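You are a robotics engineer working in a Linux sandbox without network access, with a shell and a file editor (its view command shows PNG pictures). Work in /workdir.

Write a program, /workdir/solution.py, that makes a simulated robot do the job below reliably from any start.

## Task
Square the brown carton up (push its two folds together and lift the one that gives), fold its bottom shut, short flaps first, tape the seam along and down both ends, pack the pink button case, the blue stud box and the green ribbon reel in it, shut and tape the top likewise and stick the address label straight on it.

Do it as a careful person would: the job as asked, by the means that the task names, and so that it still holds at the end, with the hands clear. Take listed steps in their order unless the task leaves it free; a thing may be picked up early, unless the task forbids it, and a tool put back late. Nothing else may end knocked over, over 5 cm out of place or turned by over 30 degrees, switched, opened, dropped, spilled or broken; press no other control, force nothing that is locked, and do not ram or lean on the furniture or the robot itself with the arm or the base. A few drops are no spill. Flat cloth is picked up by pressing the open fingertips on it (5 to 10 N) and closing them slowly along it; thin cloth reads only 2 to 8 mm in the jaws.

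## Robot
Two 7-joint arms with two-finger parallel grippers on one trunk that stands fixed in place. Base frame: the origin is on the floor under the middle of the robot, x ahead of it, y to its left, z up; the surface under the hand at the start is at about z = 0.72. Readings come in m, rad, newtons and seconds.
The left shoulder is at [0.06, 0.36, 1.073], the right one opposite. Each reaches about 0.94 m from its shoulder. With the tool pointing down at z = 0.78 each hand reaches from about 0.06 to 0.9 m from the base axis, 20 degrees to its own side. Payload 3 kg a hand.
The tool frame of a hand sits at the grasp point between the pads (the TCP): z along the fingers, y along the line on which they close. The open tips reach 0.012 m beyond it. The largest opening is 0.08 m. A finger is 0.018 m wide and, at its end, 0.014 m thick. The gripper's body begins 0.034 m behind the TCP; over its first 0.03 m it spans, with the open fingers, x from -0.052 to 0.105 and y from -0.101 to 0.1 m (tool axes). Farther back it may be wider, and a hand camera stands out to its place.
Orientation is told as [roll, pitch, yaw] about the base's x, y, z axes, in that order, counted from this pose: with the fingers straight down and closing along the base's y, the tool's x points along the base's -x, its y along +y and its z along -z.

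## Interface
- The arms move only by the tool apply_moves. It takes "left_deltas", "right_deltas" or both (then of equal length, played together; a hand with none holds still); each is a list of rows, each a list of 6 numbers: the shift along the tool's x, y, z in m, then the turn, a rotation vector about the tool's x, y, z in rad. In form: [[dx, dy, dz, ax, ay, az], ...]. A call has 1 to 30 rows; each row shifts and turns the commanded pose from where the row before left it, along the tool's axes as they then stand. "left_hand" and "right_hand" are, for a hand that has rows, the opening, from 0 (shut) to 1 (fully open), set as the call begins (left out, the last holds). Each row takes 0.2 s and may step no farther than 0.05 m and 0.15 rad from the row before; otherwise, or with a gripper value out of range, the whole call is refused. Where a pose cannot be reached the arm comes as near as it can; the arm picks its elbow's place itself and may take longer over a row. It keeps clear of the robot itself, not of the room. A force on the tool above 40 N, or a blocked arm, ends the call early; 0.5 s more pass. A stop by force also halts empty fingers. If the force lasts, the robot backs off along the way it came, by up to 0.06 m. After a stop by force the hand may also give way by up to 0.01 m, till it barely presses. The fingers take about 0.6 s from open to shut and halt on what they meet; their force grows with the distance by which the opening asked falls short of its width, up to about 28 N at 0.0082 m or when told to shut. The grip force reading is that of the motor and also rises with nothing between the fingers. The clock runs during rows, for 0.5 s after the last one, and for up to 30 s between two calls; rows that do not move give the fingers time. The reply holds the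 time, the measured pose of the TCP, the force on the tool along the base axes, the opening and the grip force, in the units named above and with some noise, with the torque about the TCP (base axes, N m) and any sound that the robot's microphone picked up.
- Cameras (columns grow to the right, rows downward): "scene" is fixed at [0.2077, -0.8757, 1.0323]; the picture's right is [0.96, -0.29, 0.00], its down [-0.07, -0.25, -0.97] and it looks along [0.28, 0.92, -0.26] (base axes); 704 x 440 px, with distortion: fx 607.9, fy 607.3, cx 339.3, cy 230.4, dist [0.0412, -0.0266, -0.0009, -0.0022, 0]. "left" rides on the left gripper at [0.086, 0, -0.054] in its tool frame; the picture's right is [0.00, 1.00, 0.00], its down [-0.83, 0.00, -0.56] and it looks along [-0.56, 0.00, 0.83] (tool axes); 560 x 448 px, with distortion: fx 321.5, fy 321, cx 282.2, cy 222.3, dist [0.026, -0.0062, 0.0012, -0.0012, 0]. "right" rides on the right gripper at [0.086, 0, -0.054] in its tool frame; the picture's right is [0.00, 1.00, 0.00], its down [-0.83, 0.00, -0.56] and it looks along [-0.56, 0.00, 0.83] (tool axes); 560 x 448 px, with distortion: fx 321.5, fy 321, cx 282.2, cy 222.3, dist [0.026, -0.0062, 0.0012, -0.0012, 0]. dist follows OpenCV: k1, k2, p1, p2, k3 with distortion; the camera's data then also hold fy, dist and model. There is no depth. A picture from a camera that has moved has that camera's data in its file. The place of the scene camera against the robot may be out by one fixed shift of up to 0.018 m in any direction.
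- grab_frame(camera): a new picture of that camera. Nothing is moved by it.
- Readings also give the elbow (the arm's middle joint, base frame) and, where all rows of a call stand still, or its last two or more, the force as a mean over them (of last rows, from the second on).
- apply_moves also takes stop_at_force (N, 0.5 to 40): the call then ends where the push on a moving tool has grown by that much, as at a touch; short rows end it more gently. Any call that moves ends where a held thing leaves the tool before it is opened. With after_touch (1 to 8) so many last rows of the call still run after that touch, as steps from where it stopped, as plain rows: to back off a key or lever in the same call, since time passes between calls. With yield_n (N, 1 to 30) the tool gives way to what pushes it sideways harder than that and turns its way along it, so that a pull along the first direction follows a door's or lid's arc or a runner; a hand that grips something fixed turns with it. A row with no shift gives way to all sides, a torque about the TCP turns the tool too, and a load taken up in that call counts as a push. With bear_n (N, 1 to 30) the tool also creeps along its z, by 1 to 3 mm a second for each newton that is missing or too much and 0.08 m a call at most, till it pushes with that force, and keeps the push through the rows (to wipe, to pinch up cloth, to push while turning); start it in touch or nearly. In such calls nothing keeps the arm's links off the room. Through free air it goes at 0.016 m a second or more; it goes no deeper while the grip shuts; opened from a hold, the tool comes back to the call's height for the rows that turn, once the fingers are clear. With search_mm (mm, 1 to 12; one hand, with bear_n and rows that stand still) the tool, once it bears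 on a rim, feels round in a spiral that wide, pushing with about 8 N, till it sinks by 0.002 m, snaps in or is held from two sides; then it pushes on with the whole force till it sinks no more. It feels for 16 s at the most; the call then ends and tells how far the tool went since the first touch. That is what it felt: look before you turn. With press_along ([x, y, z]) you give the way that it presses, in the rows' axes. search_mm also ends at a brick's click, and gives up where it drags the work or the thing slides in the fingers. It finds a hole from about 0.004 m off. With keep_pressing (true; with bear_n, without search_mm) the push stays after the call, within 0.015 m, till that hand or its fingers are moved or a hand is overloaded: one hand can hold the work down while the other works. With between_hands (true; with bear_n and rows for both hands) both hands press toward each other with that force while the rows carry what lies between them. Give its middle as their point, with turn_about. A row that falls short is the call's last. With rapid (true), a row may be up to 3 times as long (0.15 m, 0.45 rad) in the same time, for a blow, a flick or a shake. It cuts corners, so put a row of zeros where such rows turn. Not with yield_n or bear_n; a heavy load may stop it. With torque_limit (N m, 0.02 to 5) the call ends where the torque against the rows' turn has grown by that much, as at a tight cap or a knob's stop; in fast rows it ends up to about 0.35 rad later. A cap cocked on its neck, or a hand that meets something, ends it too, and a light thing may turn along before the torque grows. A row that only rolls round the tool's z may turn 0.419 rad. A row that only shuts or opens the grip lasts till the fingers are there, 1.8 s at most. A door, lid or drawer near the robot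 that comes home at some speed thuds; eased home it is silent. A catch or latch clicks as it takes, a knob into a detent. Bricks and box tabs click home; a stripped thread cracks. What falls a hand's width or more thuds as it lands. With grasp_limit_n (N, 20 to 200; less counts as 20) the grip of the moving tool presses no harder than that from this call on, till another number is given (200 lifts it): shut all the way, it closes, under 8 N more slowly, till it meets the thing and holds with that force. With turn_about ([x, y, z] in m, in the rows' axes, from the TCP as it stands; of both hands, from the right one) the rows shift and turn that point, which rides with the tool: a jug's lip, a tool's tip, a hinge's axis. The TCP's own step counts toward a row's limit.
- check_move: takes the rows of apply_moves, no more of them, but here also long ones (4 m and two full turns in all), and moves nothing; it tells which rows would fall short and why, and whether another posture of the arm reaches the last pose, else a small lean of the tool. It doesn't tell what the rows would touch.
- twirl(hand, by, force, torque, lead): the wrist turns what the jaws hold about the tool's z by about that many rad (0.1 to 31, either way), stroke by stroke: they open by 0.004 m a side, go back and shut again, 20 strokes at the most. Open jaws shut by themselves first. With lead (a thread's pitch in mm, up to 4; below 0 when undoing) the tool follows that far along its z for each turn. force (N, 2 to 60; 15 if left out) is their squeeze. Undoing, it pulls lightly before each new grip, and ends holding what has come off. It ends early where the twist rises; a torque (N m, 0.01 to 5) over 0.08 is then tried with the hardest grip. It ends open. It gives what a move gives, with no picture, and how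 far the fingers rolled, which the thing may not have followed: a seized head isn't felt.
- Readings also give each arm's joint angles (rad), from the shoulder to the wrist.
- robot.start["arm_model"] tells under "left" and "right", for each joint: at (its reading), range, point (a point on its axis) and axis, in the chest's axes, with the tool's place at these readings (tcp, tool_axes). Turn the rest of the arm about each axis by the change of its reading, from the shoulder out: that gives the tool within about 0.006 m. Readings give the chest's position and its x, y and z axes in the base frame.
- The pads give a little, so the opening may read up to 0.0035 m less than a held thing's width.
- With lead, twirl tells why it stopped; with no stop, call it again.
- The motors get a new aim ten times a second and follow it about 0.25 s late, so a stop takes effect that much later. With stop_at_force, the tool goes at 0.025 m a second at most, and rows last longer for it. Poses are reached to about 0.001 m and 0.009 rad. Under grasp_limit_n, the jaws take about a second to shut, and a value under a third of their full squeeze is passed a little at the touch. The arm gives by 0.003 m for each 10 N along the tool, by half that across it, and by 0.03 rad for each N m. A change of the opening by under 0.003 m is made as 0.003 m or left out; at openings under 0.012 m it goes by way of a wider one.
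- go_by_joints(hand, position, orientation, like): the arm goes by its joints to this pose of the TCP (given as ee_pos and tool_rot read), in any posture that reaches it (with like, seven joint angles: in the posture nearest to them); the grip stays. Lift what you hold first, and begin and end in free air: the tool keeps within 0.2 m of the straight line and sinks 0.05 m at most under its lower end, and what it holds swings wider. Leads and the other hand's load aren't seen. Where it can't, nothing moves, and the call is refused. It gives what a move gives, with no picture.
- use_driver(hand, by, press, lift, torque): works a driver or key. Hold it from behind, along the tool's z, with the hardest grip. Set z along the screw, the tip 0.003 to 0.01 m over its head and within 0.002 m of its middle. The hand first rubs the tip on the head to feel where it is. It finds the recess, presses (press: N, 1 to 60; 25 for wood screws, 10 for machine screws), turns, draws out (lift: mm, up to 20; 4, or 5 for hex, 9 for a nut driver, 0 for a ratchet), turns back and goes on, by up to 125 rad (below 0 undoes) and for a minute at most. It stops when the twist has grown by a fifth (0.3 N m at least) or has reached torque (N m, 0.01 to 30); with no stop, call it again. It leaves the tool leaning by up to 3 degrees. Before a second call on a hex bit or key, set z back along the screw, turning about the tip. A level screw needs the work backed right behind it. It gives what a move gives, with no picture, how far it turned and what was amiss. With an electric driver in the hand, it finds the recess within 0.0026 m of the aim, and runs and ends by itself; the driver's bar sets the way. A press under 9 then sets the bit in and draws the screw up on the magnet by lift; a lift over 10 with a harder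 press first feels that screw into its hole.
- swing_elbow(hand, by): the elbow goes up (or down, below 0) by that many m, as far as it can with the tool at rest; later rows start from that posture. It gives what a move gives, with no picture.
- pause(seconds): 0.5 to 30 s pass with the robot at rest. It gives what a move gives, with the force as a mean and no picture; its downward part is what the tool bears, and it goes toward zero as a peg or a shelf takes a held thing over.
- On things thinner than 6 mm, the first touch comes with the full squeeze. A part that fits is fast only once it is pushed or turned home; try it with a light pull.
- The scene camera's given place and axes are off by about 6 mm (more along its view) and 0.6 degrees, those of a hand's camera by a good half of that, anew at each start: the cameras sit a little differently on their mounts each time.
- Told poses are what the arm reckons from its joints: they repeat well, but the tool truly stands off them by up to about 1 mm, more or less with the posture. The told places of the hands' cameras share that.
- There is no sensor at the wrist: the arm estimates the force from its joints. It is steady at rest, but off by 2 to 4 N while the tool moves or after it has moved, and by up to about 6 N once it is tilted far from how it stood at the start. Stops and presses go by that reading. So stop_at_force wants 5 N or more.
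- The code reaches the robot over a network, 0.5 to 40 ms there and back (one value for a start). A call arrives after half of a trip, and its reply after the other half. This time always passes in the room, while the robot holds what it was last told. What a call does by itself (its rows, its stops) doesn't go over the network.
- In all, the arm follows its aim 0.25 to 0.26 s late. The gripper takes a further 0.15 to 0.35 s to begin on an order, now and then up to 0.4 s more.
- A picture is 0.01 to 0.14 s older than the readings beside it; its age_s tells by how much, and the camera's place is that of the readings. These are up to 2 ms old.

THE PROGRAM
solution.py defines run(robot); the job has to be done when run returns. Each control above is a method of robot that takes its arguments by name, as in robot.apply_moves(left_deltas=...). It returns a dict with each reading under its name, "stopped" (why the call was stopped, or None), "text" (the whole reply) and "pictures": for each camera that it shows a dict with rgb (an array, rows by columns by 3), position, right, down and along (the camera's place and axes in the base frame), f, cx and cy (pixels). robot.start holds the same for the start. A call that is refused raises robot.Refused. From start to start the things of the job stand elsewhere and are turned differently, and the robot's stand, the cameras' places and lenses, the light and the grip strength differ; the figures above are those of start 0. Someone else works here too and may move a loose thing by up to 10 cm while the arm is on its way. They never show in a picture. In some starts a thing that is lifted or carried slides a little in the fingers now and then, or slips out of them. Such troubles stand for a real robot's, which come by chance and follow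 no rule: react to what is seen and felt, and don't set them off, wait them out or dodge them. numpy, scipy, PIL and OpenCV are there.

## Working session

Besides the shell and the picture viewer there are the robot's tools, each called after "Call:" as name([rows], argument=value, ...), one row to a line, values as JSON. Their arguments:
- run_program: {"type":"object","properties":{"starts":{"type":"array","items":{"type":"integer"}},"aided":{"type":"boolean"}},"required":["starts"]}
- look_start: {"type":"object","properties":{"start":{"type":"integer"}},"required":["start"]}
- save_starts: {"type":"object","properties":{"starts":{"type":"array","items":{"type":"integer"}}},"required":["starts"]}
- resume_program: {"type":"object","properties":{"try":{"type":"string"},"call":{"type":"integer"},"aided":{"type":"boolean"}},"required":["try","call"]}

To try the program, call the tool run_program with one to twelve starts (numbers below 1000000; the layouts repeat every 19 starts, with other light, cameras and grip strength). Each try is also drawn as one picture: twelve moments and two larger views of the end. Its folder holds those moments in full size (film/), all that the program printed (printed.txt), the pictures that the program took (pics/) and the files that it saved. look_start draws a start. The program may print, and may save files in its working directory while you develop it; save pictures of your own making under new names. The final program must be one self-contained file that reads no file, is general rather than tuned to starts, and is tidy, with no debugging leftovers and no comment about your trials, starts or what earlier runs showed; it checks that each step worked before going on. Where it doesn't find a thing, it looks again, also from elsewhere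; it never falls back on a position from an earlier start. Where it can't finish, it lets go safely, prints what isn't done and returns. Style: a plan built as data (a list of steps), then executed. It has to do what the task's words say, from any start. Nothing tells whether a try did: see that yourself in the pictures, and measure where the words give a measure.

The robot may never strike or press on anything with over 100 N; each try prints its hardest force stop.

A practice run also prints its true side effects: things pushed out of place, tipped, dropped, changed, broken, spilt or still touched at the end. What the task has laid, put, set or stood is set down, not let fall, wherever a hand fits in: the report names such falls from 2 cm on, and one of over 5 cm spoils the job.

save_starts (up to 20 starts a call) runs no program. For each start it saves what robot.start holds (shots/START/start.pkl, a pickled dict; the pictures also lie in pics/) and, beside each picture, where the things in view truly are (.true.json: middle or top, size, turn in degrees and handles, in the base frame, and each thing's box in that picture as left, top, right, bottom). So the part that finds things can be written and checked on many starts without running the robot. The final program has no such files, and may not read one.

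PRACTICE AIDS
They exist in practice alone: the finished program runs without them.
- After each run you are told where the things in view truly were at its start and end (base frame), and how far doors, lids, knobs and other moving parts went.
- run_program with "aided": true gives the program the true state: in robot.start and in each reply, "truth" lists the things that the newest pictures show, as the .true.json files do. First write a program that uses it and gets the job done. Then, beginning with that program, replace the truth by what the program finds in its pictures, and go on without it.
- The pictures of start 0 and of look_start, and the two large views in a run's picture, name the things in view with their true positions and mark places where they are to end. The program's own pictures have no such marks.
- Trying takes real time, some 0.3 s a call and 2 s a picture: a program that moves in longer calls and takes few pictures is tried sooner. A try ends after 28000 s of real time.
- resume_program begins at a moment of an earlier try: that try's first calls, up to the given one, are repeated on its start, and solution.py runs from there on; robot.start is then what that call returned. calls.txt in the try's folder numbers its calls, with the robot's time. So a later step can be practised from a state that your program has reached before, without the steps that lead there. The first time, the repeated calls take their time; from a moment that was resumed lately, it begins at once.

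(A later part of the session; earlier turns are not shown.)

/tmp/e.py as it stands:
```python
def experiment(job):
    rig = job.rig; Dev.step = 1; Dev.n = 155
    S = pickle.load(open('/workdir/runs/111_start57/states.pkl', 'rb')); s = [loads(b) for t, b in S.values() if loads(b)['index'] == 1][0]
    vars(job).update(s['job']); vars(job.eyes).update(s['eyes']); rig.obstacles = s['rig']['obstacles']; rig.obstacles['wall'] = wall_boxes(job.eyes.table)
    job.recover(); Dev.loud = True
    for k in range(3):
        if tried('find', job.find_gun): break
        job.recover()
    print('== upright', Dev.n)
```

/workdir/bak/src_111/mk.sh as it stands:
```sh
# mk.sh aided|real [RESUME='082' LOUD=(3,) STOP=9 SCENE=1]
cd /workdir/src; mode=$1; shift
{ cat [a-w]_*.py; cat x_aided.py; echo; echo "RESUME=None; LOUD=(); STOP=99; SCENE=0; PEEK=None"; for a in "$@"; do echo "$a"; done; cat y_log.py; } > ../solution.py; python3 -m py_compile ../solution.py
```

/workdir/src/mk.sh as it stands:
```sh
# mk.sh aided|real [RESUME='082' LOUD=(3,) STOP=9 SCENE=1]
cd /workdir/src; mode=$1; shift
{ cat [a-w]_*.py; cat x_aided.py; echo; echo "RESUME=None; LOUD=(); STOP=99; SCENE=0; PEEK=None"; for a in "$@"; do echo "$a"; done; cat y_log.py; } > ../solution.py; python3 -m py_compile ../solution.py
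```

```bash
cd /workdir; cat src/f_motions.py
```

```text
# ---------------------------------------------------------------- motions; each function gives its variants, the best first

SQUEEZE = 0.0055
PALM_LEANS = (12, 16, 6)
SQUARED = shift(y=-0.045)
OVER_THE_TOP = (108, 115, 122, 130)
REEL_PITCH = 10
PASSING_GAPS = {"left": FULL_GAP, "right": 0.046}
AT_CARTON = ("carton",)


def drag_motions(start, end):
    """Both hands press on the flat carton and slide it over the table."""
    for ahead, lean in ((0, 0), (0.03, 0), (0.06, 0), (0.06, 15)):
        def press(frame, lift=0.0):
            return {"left": pointing(frame @ shift(0, 0.05, 0.006 + lift), -90),
                    "right": pointing(frame @ shift(ahead, -0.2, 0.009 + lift) @ turn(X, lean), -90)}

        yield Motion([Leg([press(start, 0.12), press(start, 0.02)], gap=0.048), Leg([press(start)], 0.003),
                      Leg([press(blend(start, end, part)) for part in np.linspace(0.2, 1, 5)], 0.008),
                      Leg([press(end, 0.12)])], AT_CARTON)


def fold_finger(flat, angle, reach, lean):
    """The right fingertips' edge at the fold that gives, when its wall has been turned up by the angle."""
    along = RIGHT_FOLD + SHORT_WALL + np.interp(angle, (66, 100), (0, SQUARED[1, 3])) - reach * cos(angle)
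    return {"right": pointing(flat @ shift(0, along, BOARD + reach * sin(angle)) @ turn(X, lean), -90, FINGER_HALF_WIDTH)}


def square_motions(flat):
    """The folds are pushed together; the right one gives and is lifted over the top, so that it springs back square.

    The left hand stays till the right one presses from above; the wall that rises against it shifts the carton.
    """
    def left(along, height, lean=5):
        return {"left": pointing(flat @ shift(0, LEFT_FOLD + along, height) @ turn(X, -lean), -90, -FINGER_HALF_WIDTH)}

    def right(angle, reach, lean=20, lift=0.0):
        return fold_finger(raised(flat, lift), angle, reach, lean)

    yield Motion([
        Leg([left(0.01, height) | right(0, 0.151, 14, height) for height in (0.13, 0.02)], gap=0.048),
        Leg([left(0.01, 0.004) | right(0, 0.151, 14, 0.0035)], 0.004),
        Leg([left(-0.005, 0.0035) | right(0, 0.135, 14, 0.003)], CREEP),
        Leg([left(-0.005, 0.0035) | right(5, 0.135, 16), left(-0.004, 0.0035) | right(10, 0.136, 18),
             left(-0.002, 0.004, 6) | right(20, 0.139), left(0, 0.0045, 8) | right(30, 0.14)], 0.004),
        Leg([left(0, 0.006, 9) | right(42, 0.1405), left(-0.002, 0.009, 11) | right(55, 0.141),
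             left(-0.003, 0.0125, 12) | right(66, 0.1415)], 0.006),
        Leg([right(80, 0.143), right(90, 0.144), right(102, 0.144)], 0.003), Leg([right(102, 0.137)], CREEP),
        Leg([left(0.012, 0.0125, 12)], 0.004), Leg([left(0.03, 0.12, 12), left(0.08, 0.22, 12)]),
        *(Leg([right(angle, 0.1375, 20 - (angle - 100) / 3)], 0.006) for angle in OVER_THE_TOP),
        Leg([right(125, 0.16, 12), right(100, 0.165), right(100, 0.25)], 0.012)], AT_CARTON)


def palms(body, point, spin, depth, lean):
    """Both hands' fingertips on the short walls of a body; the wrists lean that far toward the spin from its z."""
    result = {}
    for hand in HANDS:
        wall = body @ shift(point[0], SIDE[hand] * HALF_LENGTH, point[1]) @ turn(Y, spin - 90) @ turn(X, 90 * SIDE[hand])
        result[hand] = wall @ shift(FINGER_HALF_WIDTH, 0, depth) @ turn(Y, -lean) @ fingertip(FINGER_HALF_WIDTH)
    return result


def squeezed_carry(bodies, point, spin, lean, gap):
    """Takes a body between both hands at its first pose and sets it down at its last; the second leg is the squeeze."""
    def at(body, depth):
        return palms(body, point, spin, depth, lean)

    first, last = bodies[0], bodies[-1]
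    return Motion([Leg([at(raised(first, 0.09), -0.032), at(first, -0.028)], gap=gap),
                   Leg([at(first, -0.012), at(first, SQUEEZE)], 0.003),
                   Leg([at(body, SQUEEZE) for body in bodies[1:-1]], 0.01),
                   Leg([at(last, SQUEEZE), at(last, -0.008)], 0.004),
                   Leg([at(last, -0.022), at(raised(last, 0.1), -0.03)])], AT_CARTON)


def quarter_turn(start, end, half_x, half_z, lift):
    """Poses of a body's middle while it is tipped away from the robot, just clear of the table."""
    def at(angle, above):
        return raised(blend(start, end, angle / 90), above + half_z * cos(angle) + half_x * sin(angle)) @ turn(Y, angle)

    return [at(0, 0)] + [at(angle, lift) for angle in range(0, 91, 10)] + [at(90, 0)]


def stand_motions(start, end):
    """The lying tube is stood on its top flaps."""
    bodies = quarter_turn(start, end, HALF_TUBE, HALF_WIDTH, 0.012)
    return (squeezed_carry(bodies, (-0.025, height), spin, lean, 0.04)
            for lean in PALM_LEANS for height, spin in ((0.029, -25), (0.032, -33), (0.035, -40)))


def lay_motions(start, end):
    """The carton, taped bottom up, is laid on its side with its open end toward the robot."""
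    bodies = quarter_turn(start, end, HALF_WIDTH, (BOTTOM_UP + BOARD / 2) / 2, 0.012)
    return (squeezed_carry(bodies, (-0.05, 0.056), spin, lean, 0.014) for lean in PALM_LEANS for spin in (-75, -85, -65))


def raise_motions(start, end):
    """One hand pinches the upper flap of the lying carton and turns it upright."""
    half = (BOTTOM_UP + BOARD / 2) / 2
    bodies = quarter_turn(start, end, half, HALF_WIDTH, 0.02)
    for slant, spin, hand in itertools.product((30, 15, 45, 0), (90, -90), HANDS):
        grip = shift(0.016 - half, 0, HALF_WIDTH - BOARD / 2) @ turn(Z, -SIDE[hand] * slant) @ turn(Y, 90) @ turn(Z, spin)
        first, last = bodies[0] @ grip, raised(bodies[-1] @ grip, 0.006)
        yield Motion([Leg([{hand: raised(first, 0.03) @ shift(z=-0.07)}, {hand: first @ shift(z=-0.045)}], gap=0.034),
                      Leg([{hand: first}], 0.01), Leg([{hand: first}], gap=0, hold=1),
                      Leg([{hand: body @ grip} for body in bodies[1:-1]], 0.012), Leg([{hand: last}], 0.004),
                      Leg([{hand: last}], gap=0.03, hold=1), Leg([{hand: last @ shift(z=-0.08)}])], AT_CARTON, hand)


def turned(frame, heading):
    return place(*frame[:3, 3], yaw_of(heading))


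def push_motions(carton, goal):
    """The standing carton is slid and turned between the fingertips, which keep clear of short flaps that stand up."""
    bodies = [blend(carton.frame, goal, part) for part in np.linspace(0, 1, 6)]
    leans = (62,) if np.min(carton.short) > 60 else (25, 12)
    return (squeezed_carry(bodies, (0, carton.rim - 0.04), spin, lean, 0.06) for lean in leans for spin in (25, 0, 40))


def tuck_motions(carton):
    """Both short flaps are folded in, well past square, and held there."""
    deepest, lean = ((0.024, -0.033), 0) if carton.rim == BOTTOM_UP else ((0.029, -0.028), 8)

    def at(inward, height):
        return {hand: pointing(hinge(carton, 90 * side) @ shift(-inward, 0, height) @ turn(X, lean * side), -90 * side, 0, -0.055 * side)
                for hand, side in SIDE.items()}

    arc = [at(reach * sin(angle), reach * cos(angle)) for angle, reach in ((0, .05), (20, .048), (40, .045), (60, .04), (75, .037))]
    yield Motion([Leg([at(-0.025, 0.11), at(-0.025, 0.05)], gap=FULL_GAP),
                  Leg(arc + [at(0.035, 0), at(0.033, -0.018), at(*deepest)], 0.007, hold=8),
                  Leg([at(0.035, -0.015), at(0.04, 0), at(0.04, 0.04), at(0.02, 0.11)], 0.015)], AT_CARTON)


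def long_flap_motions(carton, face, leans, entry, fold, hold, leave):
    """Each hand folds a long flap, from outside (face 1) or inside (-1), through (angle, reach, off) stations."""
    for lean, sides, far_spin in itertools.product(leans, ((180, 0), (0, 180)), (0, 180)):
        def at(angle, reach, off, lift=0.0):
            result = {}
            for hand, side in zip(HANDS, sides):
                axes = turn(Y, lean + max(angle, 0) / 10) @ turn(Z, side or far_spin)
                corner = FINGER_HALF_WIDTH * np.clip(8 * face * vec(cos(angle), 0, sin(angle)) @ axes[:3, 0], -1, 1)
                point = raised(hinge(carton, side), lift) @ on_flap(angle, reach, face * (off + BOARD / 2))
                result[hand] = pointing(point @ axes, 0, corner)
            return result

        yield Motion([Leg([at(*entry[0], lift=0.05)] + [at(*station) for station in entry], gap=0.048),
                      Leg([at(*station) for station in fold], 0.01, hold=hold),
                      Leg([at(*station) for station in leave], 0.015)], AT_CARTON)


def close_motions(carton):
    """The long flaps are folded down onto the short ones and held there."""
    first = min(np.min(carton.long), 10) - 2
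    fold = [(angle, 0.05 - max(angle, 0) / 18000, 0) for angle in np.linspace(first, 90, 9)] + [(90, 0.045, -0.003)]
    return long_flap_motions(carton, 1, (39, 33), [(first, 0.075, 0.022), (first, 0.055, 0.014)], fold, 9,
                             [(70, 0.045, 0), (50, 0.045, 0), (30, 0.05, 0), (20, 0.1, 0.01)])


def spread_motions(carton):
    """The long flaps are folded outward, so that a hand can reach down between them."""
    return long_flap_motions(carton, -1, (36, 29), [(0, 0.09, 0.02), (0, 0.055, 0.02)],
                             [(angle, 0.052, 0) for angle in range(0, -106, -15)], 4,
                             [(-90, 0.055, 0), (-60, 0.06, 0.003), (-30, 0.09, 0.008), (-20, 0.13, 0.008)])


def ways_to_take(name):
    """Grips counted from the middle of one of the goods, with the fingers' play, the thing's spin and the hand.

    A box is taken aslant near one end: under an upright hand, its other end then reaches down to the carton's floor.
    """
    half = GOODS[name]
    grips = [pointing(shift(0.014 - half[0], 0, half[2] - 0.014) @ turn(Y, -pitch)) for pitch in (24, 12, 0)]
    if name == REEL:
        grips = [pointing(shift(z=half[2] - 0.016) @ turn(Y, pitch)) for pitch in (REEL_PITCH, 0, 22)]
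    return itertools.product(grips, (0.01, 0.005), range(0, 360, 30 if name == REEL else 180), HANDS)


def take_legs(name, hand, tool, play):
    return [Leg([{hand: raised(tool, 0.13)}, {hand: raised(tool, 0.035)}], gap=2 * GOODS[name][1] + 2 * play),
            Leg([{hand: tool}], 0.008), Leg([{hand: tool}], gap=0, hold=1)]


def pick_motions(name, frame):
    """Takes one of the goods for packing; the note names the hand and the grip."""
    for grip, play, spin, hand in ways_to_take(name):
        tool = frame @ turn(Z, spin) @ grip
        yield Motion(take_legs(name, hand, tool, play) + [Leg([{hand: raised(tool, 0.15)}])], (name,), (hand, grip))


def transfer_motions(name, start, end, lift):
    """Carries one of the goods to another place on the table, no higher than the lift."""
    for grip, play, spin, hand in ways_to_take(name):
        tools = [blend(start, end, part) @ turn(Z, spin) @ grip for part in np.linspace(0, 1, 5)]
        last = raised(tools[-1], 0.002)
        yield Motion(take_legs(name, hand, tools[0], play) + [
            Leg([{hand: raised(tool, lift)} for tool in tools] + [{hand: raised(last, 0.012)}]), Leg([{hand: last}], 0.005),
            Leg([{hand: last}], gap=2 * GOODS[name][1] + 0.012, hold=1), Leg([{hand: raised(last, 0.13)}])], (name,), hand)


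def slide_motions(name, start, end):
    """Presses the fingertips on one of the goods and slides it, where they find no room beside it."""
    for lean, spin, hand in itertools.product((0, -25, 25), range(0, 360, 45), HANDS):
        def at(part, height):
            top = blend(start, end, part) @ shift(z=GOODS[name][2] + height) @ turn(Z, spin)
            return {hand: pointing(top @ turn(Y, lean), 0, -FINGER_HALF_WIDTH * np.sign(lean))}

        yield Motion([Leg([at(0, 0.12), at(0, 0.012)], gap=0.02), Leg([at(0, -0.004)], CREEP),
                      Leg([at(part, -0.004) for part in np.linspace(0.25, 1, 4)], 0.004), Leg([at(1, 0.12)])], (name,))


def pack_motions(name, carton, ends, hand, grip):
    """Lowers a box to one of the carton's ends, or the reel onto the boxes, between the short flaps' ways; the note names the end."""
    half = GOODS[name]
    corners = carry(pointing(np.eye(4)) @ np.linalg.inv(grip), list(itertools.product(*zip(-half, half))))
    along = max(HALF_LENGTH - BOARD - 0.002 - corners[:, 0].max(), 0.016)
    entry, inside, pitch = (0.008, 0.001, REEL_PITCH) if name == REEL else (max(along - 0.012, 0.018), along, 0)
    for end in ends:
        def at(offset, height):
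            return {hand: pointing(carton.frame @ turn(Z, 90 * end) @ shift(offset, 0, height) @ turn(Y, pitch))}

        yield Motion([Leg([at(entry, 0.24), at(entry, 0.1)], 0.015), Leg([at(entry, 0.072), at(inside, 0.066), at(inside, 0.06)], 0.005),
                      Leg([at(inside, 0.06)], gap=2 * half[1] + 0.012, hold=1), Leg([at(inside, 0.1), at(entry, 0.22)], 0.015)],
                     AT_CARTON, end)


def put_back_motions(hand, tool, gap, work):
    last = {hand: raised(tool, 0.001)}
    for height in (0.15, 0.08):
        high = {hand: raised(tool, height)}
        yield Motion([Leg([high, {hand: raised(tool, 0.02)}]), Leg([last], 0.004), Leg([last], gap=gap, hold=1), Leg([high])], (work,))


def gun_motions(gun, gap, grips=(GUN_GRIP,)):
    """Goes down to the gun's handle, takes or lets go of it, and rises again; the note is the grip."""
    for grip, ahead in itertools.product(grips, (0, 0.06)):
        def at(height, along=0.0):
            return {"right": raised(gun @ shift(along) @ grip, height)}

        yield Motion([Leg([at(0.2, ahead), at(0.08)], gap=None if gap else 0.05), Leg([at(0.02)]), Leg([at(0)], 0.003),
                      Leg([at(0)], gap=gap, hold=1), Leg([at(0.08), at(0.2, ahead)])], ("gun", "table"), grip)


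def meeting_motions(giver, grips):
    """The hands lean toward each other in the air, for the gun to go from one to the other; the note gives their poses then."""
    taker, spin = OTHER[giver], 0 if grips["right"][2, 2] < 0 else 180
    for yaw, y, z, lean in itertools.product((0, 25, -25), (-0.2, -0.05), (1.06, 1.14), (40, 25)):
        gun = place(0.48, y, z, 180 + yaw) @ turn(X, -lean) @ turn(Y, spin) @ shift(*-HEAD_GRIP[:3, 3])
        tools = {hand: gun @ grip for hand, grip in grips.items()}
        waiting = tools[taker] @ shift(z=-0.2 if taker == "left" else -0.09)
        yield Motion([Leg([tools | {taker: waiting}])], (), tools, {taker: [tools[taker]], giver: [tools[giver] @ shift(z=-0.09)]})


def grasp_legs(hand, tool):
    return [Leg([{hand: tool @ shift(z=-0.06)}], gap=PASSING_GAPS[hand]), Leg([{hand: tool}], 0.006), Leg([{hand: tool}], gap=0, hold=1)]


def release_legs(hand, tool):
    return [Leg([{hand: tool}], gap=PASSING_GAPS[hand], hold=1), Leg([{hand: tool @ shift(z=-0.09)}], 0.01)]


ROLLER = 0.012
ON_WALL = HALF_LENGTH + ROLLER
BY_WALL = ON_WALL + 0.003
TAIL = 0.041
TACK = [(ON_WALL + 0.015, 0.04, 96), (ON_WALL + 0.01, -0.02, 101), (BY_WALL, -TAIL - 0.0015, 106), (BY_WALL, -0.014, 106)]
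CLIMB = [(BY_WALL, 0.008, 100), (ON_WALL - 0.005, 0.016, 96), (0.1, 0.016, 95), (0.1, 0.009, 95), (0.08, 0.009, 85)]
ALONG = [(0.06, 0.009, 65), (0.03, 0.0085, 50), (-0.09, 0.0085, 38)]
DESCEND = [(-0.1, 0.0085, 31), (-HALF_LENGTH, 0.009, 25), (-0.116, 0.008, 22), (-0.1215, 0.002, 22), (-BY_WALL, -0.012, 22),
           (-BY_WALL, -TAIL, 22)]
TILT = [(-BY_WALL, -TAIL, slope) for slope in (30, 38)]
CUT = [(0.003 - ON_WALL, -TAIL, slope) for slope in (46, 50, 54, 58)]
LEAVE = [(-0.13, -0.04, 54), (-0.125, 0.02, 56), (-0.03, 0.1, 60)]


def roller_poses(carton, grip, stations):
    """Stations are (place along the seam, height over the lid, slope of the gun) of the roller."""
    return [{"right": lid(carton) @ shift(0, along, height) @ turn(Z, 90) @ turn(Y, slope) @ turn(X, 90) @ grip}
            for along, height, slope in stations]


def holder(carton, along, heading, lean, height):
    """The left hand with a finger on either long flap, beside the tape."""
    point = lid(carton) @ shift(0, along, height) @ turn(Z, heading) @ turn(Y, lean)
    return {"left": pointing(point, 180, FINGER_HALF_WIDTH)}


def gun_look_motions(carton):
    """The left hand's camera looks at the gun's handle, across the fingers that hold it, where the tape begins."""
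    first, *onward = (each["right"] for each in roller_poses(carton, GUN_GRIP, TACK + CLIMB + ALONG + DESCEND + TILT + CUT))
    handle = carry(first @ np.linalg.inv(GUN_GRIP), (-0.23, 0.033, 0))
    for tilt, heading in itertools.product((80, 65), (-90, -75, -105, -60)):
        yield Motion([Leg([{"left": viewpoint(handle, 0.3, tilt, yaw_of(carton.frame) + heading), "right": first}])],
                     AT_CARTON, None, {"right": onward})


def tape_start_motions(carton, grip):
    """The left hand holds the flaps shut while the gun goes to two places on the near end, and from there up onto the lid."""
    onward = {"right": [each["right"] for each in roller_poses(carton, grip, ALONG + DESCEND + TILT + CUT + LEAVE)]}
    tack, climb = roller_poses(carton, grip, TACK), roller_poses(carton, grip, CLIMB)
    for heading, lean in ((225, 25), (215, 20), (215, 28), (210, 35)):
        def hold(height):
            return holder(carton, -0.05, heading, lean, height)

        yield Motion([Leg([hold(0.08) | tack[0]]), Leg([hold(0.08), hold(0.01)], 0.015, FULL_GAP), Leg([hold(-0.005)], 0.005),
                      Leg(tack[1:-1], 0.012), Leg(tack[-1:], 0.008), Leg(climb[:-2], 0.006), Leg(climb[-2:], 0.004),
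                      Leg([hold(0.03), {"left": shift(-0.02, 0.03) @ hold(0.08)["left"]}], 0.015)], AT_CARTON, None, onward)


def seam_look_motions(carton, grip):
    """The left hand's camera looks at the carton past the gun, from where it can stay while the gun rolls along the seam."""
    start, *along = roller_poses(carton, grip, CLIMB[-1:] + ALONG)
    for distance, tilt, heading in itertools.product((0.33, 0.39), (50, 62), (-40, -20, -60)):
        yield Motion([Leg([start | {"left": viewpoint(lid(carton)[:3, 3], distance, tilt, yaw_of(carton.frame) + heading)}]),
                      Leg(along)], AT_CARTON)


def tape_end_motions(carton, grip):
    """The left hand holds the carton from behind the gun while the tape is drawn down the far end and cut."""
    start, *descend = roller_poses(carton, grip, ALONG[-1:] + DESCEND)
    tilt, cut, leave = (roller_poses(carton, grip, stations) for stations in (TILT, CUT, LEAVE))
    for heading, lean in ((90, 30), (90, 40), (105, 25), (75, 35)):
        def hold(height):
            return holder(carton, 0.06, heading, lean, height)

        yield Motion([Leg([hold(0.08) | start]), Leg([hold(0.08), hold(0.01)], 0.015, FULL_GAP), Leg([hold(-0.005)], 0.005),
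                      Leg(descend, 0.004), Leg(tilt, 0.01), *(Leg([each], 0.004) for each in cut), Leg(leave[:2], 0.01),
                      Leg([hold(0.03), {"left": shift(0, 0.05) @ hold(0.1)["left"]}]), Leg(leave[2:])], AT_CARTON)


def dab_legs(carton, grip, station, depth):
    """A quick push of the roller on an end wall, and back; under a slow one the gun would give in the fingers."""
    along, height, slope = station
    return [Leg([each]) for each in roller_poses(carton, grip, [(along - np.sign(along) * depth, height, slope), station])]


def label_grip(spin):
    return shift(0.016 - LABEL_HALF[0], 0, 0.005) @ turn(Y, 135) @ turn(Z, spin) @ fingertip()


def peel_motions(label):
    """Pinches the end of the label that juts out of the feeder and peels it off; the note is the hand's spin."""
    for spin in (90, -90):
        def at(ahead, lift, back=0.0):
            return {"left": label @ shift(ahead, 0, lift) @ label_grip(spin) @ shift(z=-back)}

        yield Motion([Leg([at(0, 0.03, 0.05), at(0, 0, 0.03)], gap=0.036), Leg([at(0, 0)], 0.006), Leg([at(0, 0)], gap=0, hold=1),
                      Leg([at(0.002, 0.02), at(0.008, 0.05), at(0.02, 0.12)], 0.005)], ("feeder", "table"), spin)


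def stick_motions(carton, spin):
    """Trails the hanging label onto the lid, along the seam, and lets go; the note is where it then lies."""
    hanging = 2 * LABEL_HALF[0] - 0.016
    for aside, heading in itertools.product((-0.025, 0.025), (-90, 90)):
        target = lid(carton) @ shift(aside) @ turn(Z, heading)

        def at(height, back=0.0):
            along = LABEL_HALF[0] - math.sqrt(hanging ** 2 - min(height, 0.08) ** 2) - back
            return {"left": target @ shift(along, 0, height) @ turn(Y, 135) @ turn(Z, spin) @ fingertip()}

        yield Motion([Leg([at(0.16), at(0.09)], 0.015), Leg([at(height) for height in (0.08, 0.07, 0.055, 0.04, 0.025, 0.012)], 0.005),
                      Leg([at(0.017)], gap=0.012, hold=1), Leg([at(0.017, 0.04)], 0.004),
                      Leg([{"left": raised(at(0.017, 0.05)["left"], 0.08)}])], AT_CARTON, target)


def press_motions(label):
    """Dabs the label down all over with the fingertips."""
    for spin, hand in itertools.product((0, 180), HANDS):
        def at(along, height):
            return {hand: pointing(label @ shift(along, 0, height), spin)}

        dabs = [at(along, height) for along in (0, 0.023, 0.046, -0.023, -0.046) for height in (0.008, -0.003, -0.003, 0.008)]
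        yield Motion([Leg([at(0, 0.08), at(0, 0.02)], gap=0.03), Leg(dabs, 0.005), Leg([at(0, 0.1)])], AT_CARTON)


def look_motions(target, distance, views):
    """Views are {hand: (tilt, heading)} of cameras that look at the target."""
    for view in views:
        yield Motion([Leg([{hand: viewpoint(target, distance, *angles) for hand, angles in view.items()}], gap=FULL_GAP)])
```

```bash
cd /workdir; cat src/e_things.py; cat src/y_log.py
```

```text
# ---------------------------------------------------------------- the things and their measures

HALF_WIDTH, HALF_LENGTH, WALL, FLAP, BOARD = 0.0735, 0.1085, 0.096, 0.0717, 0.0035
LEFT_FOLD, RIGHT_FOLD, SHORT_WALL = 0.105, -0.245, 0.14
HALF_TUBE = 0.119
UPRIGHT, BOTTOM_UP = 0.099, 0.167
Standing = namedtuple("Standing", "frame rim short long")
GOODS = {"pink button case": vec(0.04, 0.026, 0.015), "blue stud box": vec(0.0425, 0.025, 0.016),
         "green ribbon reel": vec(0.028, 0.028, 0.014)}
REEL = "green ribbon reel"
GUN_HALF_HEIGHT, HANDLE_WIDTH, HEAD_WIDTH = 0.029, 0.0218, 0.054
GUN_GRIP = shift(-0.18, 0.033) @ turn(Y, -18.5) @ DOWN
HANDLE_GRIPS = [GUN_GRIP] + [shift(-0.186, 0.033) @ turn(Y, -lean) @ turn(Z, 180) @ DOWN for lean in (22, 8)]
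HEAD_GRIP = shift(-0.105, 0.028, -0.002) @ turn(Z, -13) @ turn(X, -90)
OVERTURNED = shift(-0.016, 0.066) @ turn(X, 180)
DROOP = 28
GUN_BALLS = np.array([(0, 0, -0.015, 0.015), (0, 0, 0.015, 0.015), (-0.04, 0.02, 0, 0.034), (-0.106, 0.06, 0, 0.058)]
                     + [(x, 0.033, 0, 0.019) for x in np.arange(-0.18, -0.29, -0.026)])
LABEL_HALF = vec(0.057, 0.038)
FEEDER_HEIGHT = 0.075
LABEL_BALLS = np.array([(x, 0, z, 0.025) for x in (-0.02, 0.02) for z in (0.03, 0.06, 0.09)])


def block(frame, half_x, half_y, height):
    """A box that stands on a frame."""
    return Box(frame @ shift(z=height / 2), vec(half_x, half_y, height / 2))


def flat_boxes(frame):
    return [block(frame @ shift(y=(LEFT_FOLD + RIGHT_FOLD) / 2), HALF_TUBE, (LEFT_FOLD - RIGHT_FOLD) / 2, 0.012)]


def tube_boxes(frame, half=HALF_TUBE):
    return [block(frame, half, HALF_LENGTH + 0.005, 2 * HALF_WIDTH)]


def hinge(carton, side):
    """Frame of an upper flap's hinge, with x out of the wall; the long walls are at 0 and 180 degrees."""
    long = side % 180 == 0
    return carton.frame @ turn(Z, side) @ shift(0.072 if long else 0.105, 0, carton.rim - (0 if long else 0.004))


def on_flap(angle, reach, off):
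    """A point beside a flap that is folded inward by the angle: so far from the hinge, so far off its outer face."""
    return shift(off * cos(angle) - reach * sin(angle), 0, reach * cos(angle) + off * sin(angle))


def flap_angles(carton):
    return dict(zip((0, 180, 90, 270), np.r_[np.broadcast_to(carton.long, 2), np.broadcast_to(carton.short, 2)]))


def standing_boxes(carton):
    return [block(carton.frame, HALF_WIDTH, HALF_LENGTH, carton.rim)] + [
        block(hinge(carton, side) @ turn(Y, -angle), BOARD / 2, HALF_WIDTH if side % 180 else HALF_LENGTH, FLAP)
        for side, angle in flap_angles(carton).items()]


def lid(carton):
    """Frame in the middle of the shut flaps' outer face, with y along the seam."""
    return carton.frame @ shift(z=carton.rim + BOARD / 2)


def gun_boxes(frame):
    """The gun's frame sits in its roller, with x along the handle and y toward the roll."""
    roll = [Box(frame @ shift(-0.106, 0.06) @ turn(Z, angle), vec(0.05, 0.0225, GUN_HALF_HEIGHT)) for angle in (0, 45, 90, 135)]
    return roll + [Box(frame @ shift(-0.03, 0.015), vec(0.045, 0.028, GUN_HALF_HEIGHT)),
                   Box(frame @ shift(-0.23, 0.033), vec(0.066, 0.012, 0.016))]


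def feeder_boxes(label):
    """The label's frame sits in its middle, with x away from the end that juts out."""
    return [block(label @ shift(0.026, 0, -FEEDER_HEIGHT), 0.06, 0.06, FEEDER_HEIGHT), Box(label, vec(*LABEL_HALF, 0.001))]


def table_boxes(corner, thickness=0.2):
    """The table's frame sits at its near left corner."""
    return [block(corner @ shift(0.29, -1, -thickness), 0.29, 1, thickness)]


def wall_boxes(corner):
    """The wall behind the table, and the door beside it."""
    return [block(corner @ shift(0.665), 0.1, 2, 1), block(corner @ shift(0.58, 0.55), 0.11, 0.5, 1)]


def leaflet_boxes(frame, thickness=0.044):
    """The leaflet's frame sits in the middle of its lower edge."""
    return [block(frame @ shift(z=0.005) @ turn(Y, 30) @ shift(thickness / 2), thickness / 2, 0.21, 0.297)]


def goods_boxes(name, frame):
    """A little smaller than the thing, since a hand may pass close by it."""
    half = GOODS[name] - (0.004, 0.004, 0)
    if name == REEL:
        return [Box(frame @ turn(Z, angle), half * (0.97, 0.4, 1)) for angle in (0, 45, 90, 135)]
    return [Box(frame, half)]


def drooped(grip, angle):
    """A grip on the handle after the gun's nose has sunk; only in GUN_GRIP does the hand's camera prop the handle against that."""
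    return grip @ turn(Y, angle * np.sign(grip[0, 0]))


def load_balls(name, grip):
    """Balls of a thing as they ride with the tool that holds it by the grip; the label hangs from the fingers."""
    if name == "label":
        return LABEL_BALLS
    firm = name in GOODS or min(apart(grip, each) for each in (GUN_GRIP, HEAD_GRIP)) < 0.004
    balls = goods_balls(*GOODS[name]) if name in GOODS else GUN_BALLS
    grips = [grip] if firm else [grip, drooped(grip, DROOP)]
    return np.vstack([np.c_[carry(np.linalg.inv(each), balls[:, :3]), balls[:, 3]] for each in grips])


def goods_balls(half_x, half_y, half_z):
    return np.array([(a * (half_x - half_z), b * (half_y - half_z), 0, half_z * 1.2) for a in (-1, 0, 1) for b in (-1, 1)])


def panels(shear, bottom=(0, 0, 0, 0), top=(0, 0, 0, 0)):
    """The carton's walls and flaps as it lies on a long wall, with its top toward x and its short walls risen by the shear.

    The flaps' angles go round the tube: under, left, upper, right.
    """
    boxes, corner = [], shift(0, -LEFT_FOLD, BOARD)
    for index, bend in enumerate((180 - shear, shear) * 2):
        width, half_height = (SHORT_WALL, WALL / 2 - 0.004) if index % 2 else (2 * LEFT_FOLD, WALL / 2)
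        middle = corner @ shift(0, width / 2, -BOARD / 2)
        boxes.append(Box(middle, vec(half_height, width / 2, BOARD / 2)))
        for spin, angles in ((180, bottom), (0, top)):
            flap = middle @ turn(Z, spin) @ shift(half_height) @ turn(Y, -angles[index]) @ shift(FLAP / 2)
            boxes.append(Box(flap, vec(FLAP / 2, width / 2 - 0.003, BOARD / 2)))
        corner = corner @ shift(y=width) @ turn(X, bend)
    return boxes


def moved(frame, boxes):
    return [Box(frame @ box.frame, box.half) for box in boxes]


def tube_panels(shear, *flaps, **named):
    """The same, counted from the place under the tube's middle."""
    return moved(shift(y=SHORT_WALL / 2 * cos(shear)), panels(shear, *flaps, **named))


def standing_panels(rim, angles):
    """The angles are the upper long flaps' and short flaps', and the shear."""
    (far, near, left, right, shear), up = angles, 1 if rim == UPRIGHT else -1
    upper, lower = (far, left, near, right) if up == 1 else (near, left, far, right), (90 if up == 1 else 0,) * 4
    return moved(shift(z=rim - WALL / 2) @ turn(Y, -90 * up) @ shift(z=-HALF_WIDTH), tube_panels(shear, *(lower, upper)[::up]))


def outline(corners, z):
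    """Thin boxes along the sides of a level polygon."""
    sides = zip(corners, np.roll(corners, -1, 0) - corners)
    return [Box(place(*(start + side / 2), z, math.degrees(math.atan2(*side[::-1]))), vec(math.hypot(*side) / 2, 0.0004, 0.0004))
            for start, side in sides]


def drum(frame, radius, half_height, count=8):
    half = vec(radius * cos(90 / count), radius * sin(90 / count), half_height)
    return [Box(frame @ turn(Z, 180 * k / count), half) for k in range(count)]


# ======================= development harness
import sys, pickle, glob, re, time, builtins, traceback, io
np.set_printoptions(precision=4, suppress=True, linewidth=160)
_LOG = open("log.txt", "w")
def print(*a):
    _LOG.write(" ".join(str(x) for x in a) + "\n"); _LOG.flush()
    if str(a[0]).startswith(("Could", "Not done", "The carton", "Traceback")): builtins.print(*a)
def fm(v, k=3): return ' '.join('%.*f' % (k, x) for x in np.ravel(v))
class Dev:
    n = 0; loud = False; reps = {}; looks = []; truths = {}; last = {}; L = None; spent = {}
_call, _move, _prepare, _travel, _picture = Rig.call, Rig.move, Rig.prepare, Rig.travel, Rig.picture
def call(self, control, **a):
    t0 = time.time()
    try: rep = _call(self, control, **a); Dev.spent[control] = Dev.spent.get(control, 0) + time.time() - t0
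    except Trouble as e: print('   REFUSED', Dev.n, str(e)[18:70], a.get('hand'), a.get('like') and fm(a['like'], 2)); raise
    Dev.n += 1
    Dev.reps[Dev.n] = {k: v for k, v in self.reading.items() if k not in ('pictures', 'arm_model', 'text', 'truth')} | dict(control=control, aim=dict(self.aim))
    if control == 'grab_frame':
        T = {t['name']: t for t in rep.get('truth', []) or []}; Dev.truths[Dev.n] = T
        for p in rep['pictures'].values(): p['truth'] = T; p['n'] = Dev.n
        for n, t in T.items():
            if 'centre' in t and 'now' not in t:
                o = Dev.last.get(n)
                if o and np.abs(vec(*t['centre']) - o['centre']).max() > 0.004 and ('carton' not in n) and n != 'rubber pad' and not any(len(l) for l in self.load.values()): print('   (%d %s %s %s -> %s %s t%s)' % (Dev.n, n, fm(o['centre']), o['yaw'], fm(t['centre']), t['yaw'], t['tilt']))
                Dev.last[n] = t
    extra = [l for l in rep['text'].split('\n') if l and 'so far' not in l and not re.match(r'(t|left_|right_|chest|left joints|right joints|truth)[^:]*: [-\[\d]', l) and not l.startswith(('stopped', 'taken', 'heard'))]
    if rep.get('stopped') and 'stop_at_force' not in a: print('   STOP', Dev.n, rep['stopped'][:200])
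    if control != 'grab_frame' and extra: print('   TEXT', Dev.n, [l[:150] for l in extra])
    heard = [s for s in str(rep.get('heard', '')).replace(' ', '').split(',') if s and s != 'rip']
    if heard: print('   heard', Dev.n, heard)
    return rep
def move(self, paths, *a, **k):
    n = max(map(len, paths.values()))
    if Dev.loud and PEEK and n > 1 and k.get('step', a[1] if len(a) > 1 else 1) < 0.015:
        for i in range(n): move(self, {h: p[min(i, len(p) - 1):][:1] for h, p in paths.items()}, *a, **k)
        return
    r = _move(self, paths, *a, **k)
    for h in paths:
        e = (self.measured(h) - self.aim[h])[:3, 3] * 1000
        if Dev.loud or np.linalg.norm(e) > 9 or np.linalg.norm(self.force(h)) > 25:
            print(f"   [{Dev.n}] {h[0]} p={fm(self.measured(h)[:3,3])} e={fm(e,1)} F={fm(self.force(h),1)} g={self.gap(h)}" + (f" q={fm(self.joints(h),2)}" if joint_margin(self.joints(h)) < 0.1 else ''))
    if Dev.loud and PEEK and k.get('step', a[1] if len(a) > 1 else 1) < 0.015:
        T = self.picture(PEEK)['truth']; w = [t['now'] if 'back' not in n else 180 - t['now'] for n, t in T.items() if n.endswith('wall')]; c = T.get('brown carton')
        print('      wall', w[:1], c and (fm(c['centre']), c['yaw'], c['tilt']), [fm(t['centre']) for n, t in T.items() if n.endswith('back wall')])
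    return r
_choose = Rig.choose
def choose(self, *a, **k):
    r = _choose(self, *a, **k); Dev.room = r[0]; return r
def prepare(self, *a, **k):
    try: return _prepare(self, *a, **k)
    finally:
        if Dev.room < 0.012 or Dev.loud: print('   room', Dev.n, '%.0f' % (1000 * Dev.room))
def travel(self, hand, route):
    _travel(self, hand, route); d = np.abs(self.joints(hand) - route[-1]).max()
    if d > 0.2: print('   travel', Dev.n, hand, len(route), 'off %.2f' % d)
Rig.call, Rig.move, Rig.prepare, Rig.travel, Rig.choose = call, move, prepare, travel, choose
_view, _recognise, _discover, _tape_shares, _place_inside, _is_gone = Eyes.view, recognise, discover, tape_shares, place_inside, is_gone
def view(self, hand):
    v = _view(self, hand); v.n = Dev.n; return v
def truth_of(name, views, guess):
    T = {}
    for v in views: T.update(Dev.truths.get(v.n, {}))
    try: return t_state(name, T, guess), T
    except Exception: return None, T
def offs(a, b, name=''):
    d = np.linalg.inv(frame_of(a)) @ frame_of(b); return fm(d[:2, 3] * 1000, 0) + ('' if name == REEL else ' %.1f' % yaw_of(d))
_find_fit = find_fit
def find_fit(*a, **k): Dev.fit = _find_fit(*a, **k); return Dev.fit
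def recognise(name, views, guess, **k):
    r = _recognise(name, views, guess, **k); f = Dev.fit; s, T = truth_of(name, views, guess); kind = 'confirm' if sys._getframe(1).f_code.co_name == 'approach' else 'find'
    Dev.looks.append((kind, name, [v.n for v in views], guess, s, f))
    if 0 and name == 'held gun' and 'red tape gun' in T: t = T['red tape gun']; print('   gun truth', t['centre'], t['yaw'], t['tilt'], 'fit', fm(carry(f.frame, (-0.1415, 0, -0.0505))))
    bad = s is not None and r[1] is not None and apart(frame_of(s), f.frame, 0 if name == REEL else 0.1) > 0.005
    if kind == 'find' and (r[1] is not None or len(Dev.rivals) < 2) or kind == 'confirm' and not same_place(name, guess, r[1]) or bad:
        print('   %s %d %s s%.2f/%.2f off %s' % (kind, Dev.n, name.split()[0], f.support, f.score, offs(guess, f.frame, name)), fm(f.angles, 0), 'NONE' if r[1] is None else '', ('ERR ' + offs(s, f.frame, name)) if bad else '')
    return r
_tack, _touch, _rollt = Job.tack, Job.touch_lid, Job.roll_tape
def tack(self, *a):
    n = Dev.n; _tack(self, *a)
    if Dev.n - n != 2 or self.rig.sounds != ['rip']: print('   DAB', Dev.n, fm(a[2]), (Dev.n - n) // 2, self.rig.sounds, self.rig.reading['right_gripper_force'], self.rig.gap('right'))
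def touch_lid(self, carton, grip):
    n = Dev.n; g = _touch(self, carton, grip); print('   felt', Dev.n - n, '%.1f' % (1000 * (g @ np.linalg.inv(grip))[0, 3])); return g
def roll_tape(self, *a):
    try: _rollt(self, *a)
    finally:
        if self.rig.sounds != ['rip'] * 12: print('   ROLL', Dev.n, self.rig.sounds)
Job.tack, Job.touch_lid, Job.roll_tape = tack, touch_lid, roll_tape
_identify = Job.identify
def identify(self, guesses): Dev.rivals = guesses; return _identify(self, guesses)
def discover(name, views, table):
    f = _discover(name, views, table); s = None if name == 'leaflet' else truth_of(name, views, f)[0]
    if f is None or Dev.step or s is not None and apart(s, f, 0 if name == REEL else 0.1) > 0.004: print('   discover', name, None if f is None else fm(f[:2, 3]), '' if s is None or f is None else 'err ' + offs(s, f))
    return f
def tape_shares(*a): r = _tape_shares(*a); print('   tape', Dev.n, fm(r, 2)); return r
def place_inside(*a): r = _place_inside(*a); print('   inside', Dev.n, r and fm(r)); return r
def is_gone(name, *a):
    r = _is_gone(name, *a)
    if r: print('   GONE', Dev.n, name)
    return r
Eyes.view, Job.identify = view, identify
class _P(pickle.Pickler):
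    def persistent_id(self, o):
        if isinstance(o, tuple) and hasattr(o, '_fields'): return (type(o).__name__, tuple(o))
        if isinstance(o, Rig): return ('rig', ())
class _U(pickle.Unpickler):
    def persistent_load(self, i): return Dev.rig if i[0] == 'rig' else globals()[i[0]](*i[1])
def dumps(o): f = io.BytesIO(); _P(f).dump(o); return f.getvalue()
def loads(b): return _U(io.BytesIO(b)).load()
def snapshot(job, index):
    return dumps(dict(index=index, job={k: v for k, v in vars(job).items() if k not in ('rig', 'eyes', 'views')}, eyes={k: v for k, v in vars(job.eyes).items() if k != 'rig'},
                      rig={k: getattr(job.rig, k) for k in ('aim', 'load', 'obstacles')}))
def run(robot):
    job = Job(robot); Dev.rig = job.rig; states = {}; first = 0; t0 = time.time()
    if RESUME:
        here = robot.start['t']
        for f in sorted(glob.glob('/workdir/runs/%s*/states.pkl' % RESUME)):
            old = pickle.load(open(f, 'rb'))
            for n, (t, b) in old.items():
                if abs(t - here) < 8 and np.abs(loads(b)['rig']['aim']['left'][:3, 3] - robot.start['left_ee_pos']).max() < 0.02:
                    s = loads(b); first = s['index']; Dev.n = n; vars(job).update(s['job']); vars(job.eyes).update(s['eyes']); vars(job.rig).update(s['rig']); states = {k: v for k, v in old.items() if k < n}
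        print('resumed', Dev.n, first)
    def logged(index, step):
        def action(job, *a):
            print('== %d @%d t=%.0f (%.0fs) %s' % (index, Dev.n, job.rig.reading['t'], time.time() - t0, step.title))
            if Dev.step != index: states[Dev.n] = (job.rig.reading['t'], snapshot(job, index)); pickle.dump(states, open('states.pkl', 'wb'))
            Dev.step = index; Dev.loud = index in LOUD
            if index >= STOP: raise SystemExit
            r = step.action(job, *a)
            if index == 0: print('   places', ' | '.join('%s %.0f' % (fm(f[:2, 3]), yaw_of(f)) for f in job.places), 'clutter', [fm(b.frame[:2, 3], 2) + ' ' + fm(b.half[:2], 2) for b in job.rig.obstacles['clutter']])
            if SCENE: job.rig.picture('scene')
            return r
        return step._replace(action=action)
    Dev.step = None
    try:
        if 'experiment' in globals(): experiment(job)
        else: execute(job, [logged(i, s) for i, s in enumerate(PLAN)][first:])
    except SystemExit: pass
    except Exception: print(traceback.format_exc())
    finally:
        print('== end @%d t=%.0f (%.0fs) cpu %.0f' % (Dev.n, job.rig.reading['t'], time.time() - t0, time.process_time()), {k: round(v) for k, v in Dev.spent.items()})
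        open('data.pkl', 'wb').write(dumps(dict(reps=Dev.reps, looks=Dev.looks, truths=Dev.truths)))
```

```bash
cd /workdir/src; sed -i 's/for lean in (22, 8)\]/for lean in (22, 13)]/' e_things.py; sed -i 's/job.find_gun/job.restore_gun/' /tmp/e.py; bash mk.sh real "$(cat /tmp/e.py)"; tail -5 /workdir/runs/113_start57/calls.txt
```

```text
151 278.8 s apply_moves
152 280.7 s apply_moves
153 282.3 s apply_moves
154 283.8 s pause
155 286.4 s apply_moves
```

Call:
resume_program(try="113_start57", call=155)

```text
start 57: the program ran to its end; ended at 389 s after 57 calls; force stops 0; side effects: none; picture: runs/115_start57/film.png
truly, at the start (base frame, m): brown carton middle [0.427, -0.12, 0.722], turned -90.0 degrees; pink button case middle [0.303, 0.1, 0.735], turned 17.0 degrees; brown carton inside top [0.385, -0.12, 0.793], turned -90.0 degrees; blue stud box middle [0.452, 0.155, 0.736], turned -157.0 degrees; green ribbon reel middle [0.607, -0.04, 0.734], turned -70.0 degrees; address label middle [0.557, 0.095, 0.795], turned -90.0 degrees; brown carton back top flap middle [0.511, -0.26, 0.731], turned to 0.0 degrees (shut 90.0, open 0.0); leaflet middle [0.743, -0.21, 0.853], turned -90.0 degrees; label feeder middle [0.583, 0.095, 0.757], turned -90.0 degrees; brown carton back wall middle [0.427, -0.26, 0.731], turned to 178.0 degrees (shut 90.0, open 0.0); red tape gun middle [0.461, -0.476, 0.749], turned 10.0 degrees; brown carton front top flap middle [0.511, -0.12, 0.722], turned to 0.0 degrees (shut 90.0, open 0.0); brown carton left top flap middle [0.507, -0.085, 0.728], turned to 0.0 degrees (shut 90.0, open 0.0); brown carton back bottom flap middle [0.343, -0.26, 0.731], turned to 0.0 degrees (shut 90.0, open 0.0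); brown carton left wall middle [0.427, -0.085, 0.728], turned to 2.0 degrees (shut 90.0, open 0.0); brown carton front bottom flap middle [0.343, -0.12, 0.722], turned to 0.0 degrees (shut 90.0, open 0.0)
truly, at the end (base frame, m): brown carton middle [0.419, -0.119, 0.722], turned -91.0 degrees; pink button case middle [0.303, 0.1, 0.735], turned 17.0 degrees; brown carton inside top [0.377, -0.119, 0.793], turned -91.0 degrees; blue stud box middle [0.452, 0.155, 0.736], turned -157.0 degrees; green ribbon reel middle [0.607, -0.04, 0.734], turned -70.0 degrees; address label middle [0.557, 0.095, 0.795], turned -90.0 degrees; red tape gun middle [0.464, -0.477, 0.749], turned 10.0 degrees; red thread cone middle [0.582, -0.618, 0.774], turned -90.0 degrees; blue thread cone middle [0.502, -0.66, 0.774], turned -90.0 degrees; rubber pad middle [0.412, -0.622, 0.724], turned -90.0 degrees; brown carton right top flap middle [0.497, -0.295, 0.724], turned to -0.0 degrees (shut 90.0, open 0.0); yellow thread cone middle [0.582, -0.703, 0.774], turned -90.0 degrees; brown carton right wall middle [0.417, -0.294, 0.724], turned to 2.0 degrees (shut 90.0, open 0.0); brown carton back top flap middle [0.501, -0.26, 0.73], turned to 0.5 degrees (shut 90.0, open 0.0); brown carton back wall middle [0.417, -0.259, 0.731], turned to 178.0 degrees (shut 90.0, open 0.0); rubber pad middle [0.337, -0.67, 0.724], turned -90.0 degrees
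truly, parts that move: brown carton back top flap turns from 90 (shut) to 0 (open) degrees: 0 at the start, 0 to 0.5 on the way, 0.5 at the end; brown carton back wall turns from 90 (shut) to 0 (open) degrees: 178 at the start, 178 to 178 on the way, 178 at the end; brown carton front top flap turns from 90 (shut) to 0 (open) degrees: 0 at the start, 0 to 0.8 on the way, 0.8 at the end; brown carton left top flap turns from 90 (shut) to 0 (open) degrees: 0 at the start, -0.4 to 0 on the way, -0.4 at the end; brown carton back bottom flap turns from 90 (shut) to 0 (open) degrees: 0 at the start, 0 to 0.2 on the way, 0.2 at the end; brown carton left wall turns from 90 (shut) to 0 (open) degrees: 2 at the start, 2 to 2 on the way, 2 at the end; brown carton front bottom flap turns from 90 (shut) to 0 (open) degrees: 0 at the start, 0 to 0 on the way, 0 at the end; brown carton right wall turns from 90 (shut) to 0 (open) degrees: 2 at the start, 2 to 2 on the way, 2 at the end
```

```bash
cd /workdir; cut -c1-170 runs/115_start57/log.txt | head -120
```

```text
   room 156 154
   [157] r p=0.477 -0.484 0.990 e=0.1 -0.4 0.0 F=-1.0 -1.2 0.6 g=0.0793
   find 158 overturned s0.41/0.58 off -119 -145 -96.2   
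   room 159 22
   [160] r p=0.529 -0.501 0.829 e=0.0 0.3 0.2 F=-0.1 0.2 0.9 g=0.0503
   [162] r p=0.529 -0.502 0.769 e=-0.1 -0.5 0.4 F=0.2 0.0 0.4 g=0.0503
   [163] r p=0.530 -0.503 0.750 e=0.6 -0.8 0.5 F=-0.7 1.3 0.3 g=0.0503
   [164] r p=0.530 -0.503 0.750 e=0.8 -0.9 0.6 F=0.3 1.3 0.3 g=0.022
   [166] r p=0.529 -0.503 0.950 e=-0.5 -0.8 0.5 F=-1.0 -0.2 -5.3 g=0.022
   room 173 23
   [174] l p=0.435 -0.024 1.142 e=-0.1 -0.3 -0.4 F=-2.3 4.2 0.2 g=0.08
   [174] r p=0.383 -0.203 1.055 e=-0.4 0.3 -0.8 F=0.2 1.8 -4.1 g=0.022 q=1.16 -1.20 -0.95 2.95 -1.05 0.75 -1.98
   find 175 held s0.39/0.12 off 2 -4 -3.3   
   [176] l p=0.466 -0.137 1.063 e=0.1 -0.3 -0.6 F=-0.8 4.1 -0.1 g=0.08
   [177] l p=0.479 -0.189 1.036 e=-0.1 0.3 0.0 F=-1.9 4.5 -0.1 g=0.08
   [178] l p=0.479 -0.189 1.036 e=0.2 0.4 -0.2 F=-2.3 4.6 -0.2 g=0.054
   [180] r p=0.383 -0.204 1.056 e=-0.3 -0.3 -0.1 F=-0.4 2.0 -0.1 g=0.046 q=1.15 -1.20 -0.95 2.95 -1.05 0.75 -1.98
   [182] r p=0.348 -0.239 1.131 e=-0.8 -0.2 -0.4 F=-0.5 0.9 -1.6 g=0.046
   room 190 55
   [191] l p=0.480 -0.200 1.060 e=0.1 0.3 0.0 F=-2.1 1.9 -4.6 g=0.054
   [191] r p=0.584 -0.260 1.124 e=0.2 -0.2 0.1 F=-1.6 -1.2 -0.1 g=0.046
   [192] r p=0.574 -0.242 1.102 e=-0.0 0.1 0.3 F=-1.3 -0.9 0.5 g=0.046
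   [193] r p=0.555 -0.205 1.058 e=0.2 -0.4 -0.4 F=-0.6 -1.0 1.5 g=0.046
   [194] r p=0.555 -0.206 1.058 e=0.4 -0.5 -0.4 F=-1.0 -1.2 0.7 g=0.022
   [196] l p=0.480 -0.200 1.060 e=0.3 0.3 0.1 F=-2.7 2.3 0.8 g=0.08
   [198] l p=0.500 -0.133 1.116 e=0.1 -0.4 -0.4 F=-1.7 0.9 -2.0 g=0.08
   room 203 40
   [204] r p=0.429 -0.500 0.829 e=0.8 0.8 -0.3 F=0.0 0.8 0.7 g=0.022
   [205] r p=0.429 -0.500 0.768 e=1.0 0.8 -0.7 F=0.6 1.8 0.8 g=0.022
   [206] r p=0.429 -0.501 0.749 e=1.3 0.1 0.4 F=0.5 1.3 1.2 g=0.022
   [207] r p=0.428 -0.501 0.749 e=0.5 0.4 0.3 F=0.0 1.2 0.3 g=0.0501
   [209] r p=0.428 -0.501 0.949 e=-0.0 0.3 0.4 F=0.5 -0.1 -0.7 g=0.0501
   room 210 151
   [211] r p=0.476 -0.483 0.990 e=-0.4 0.4 0.0 F=0.5 -1.3 1.2 g=0.08
   find 212 tape s0.44/0.28 off 2 -3 -0.6   
== upright 212
== end @212 t=389 (210s) cpu 5 {'go_by_joints': 100, 'apply_moves': 83, 'grab_frame': 6, 'pause': 17}
```

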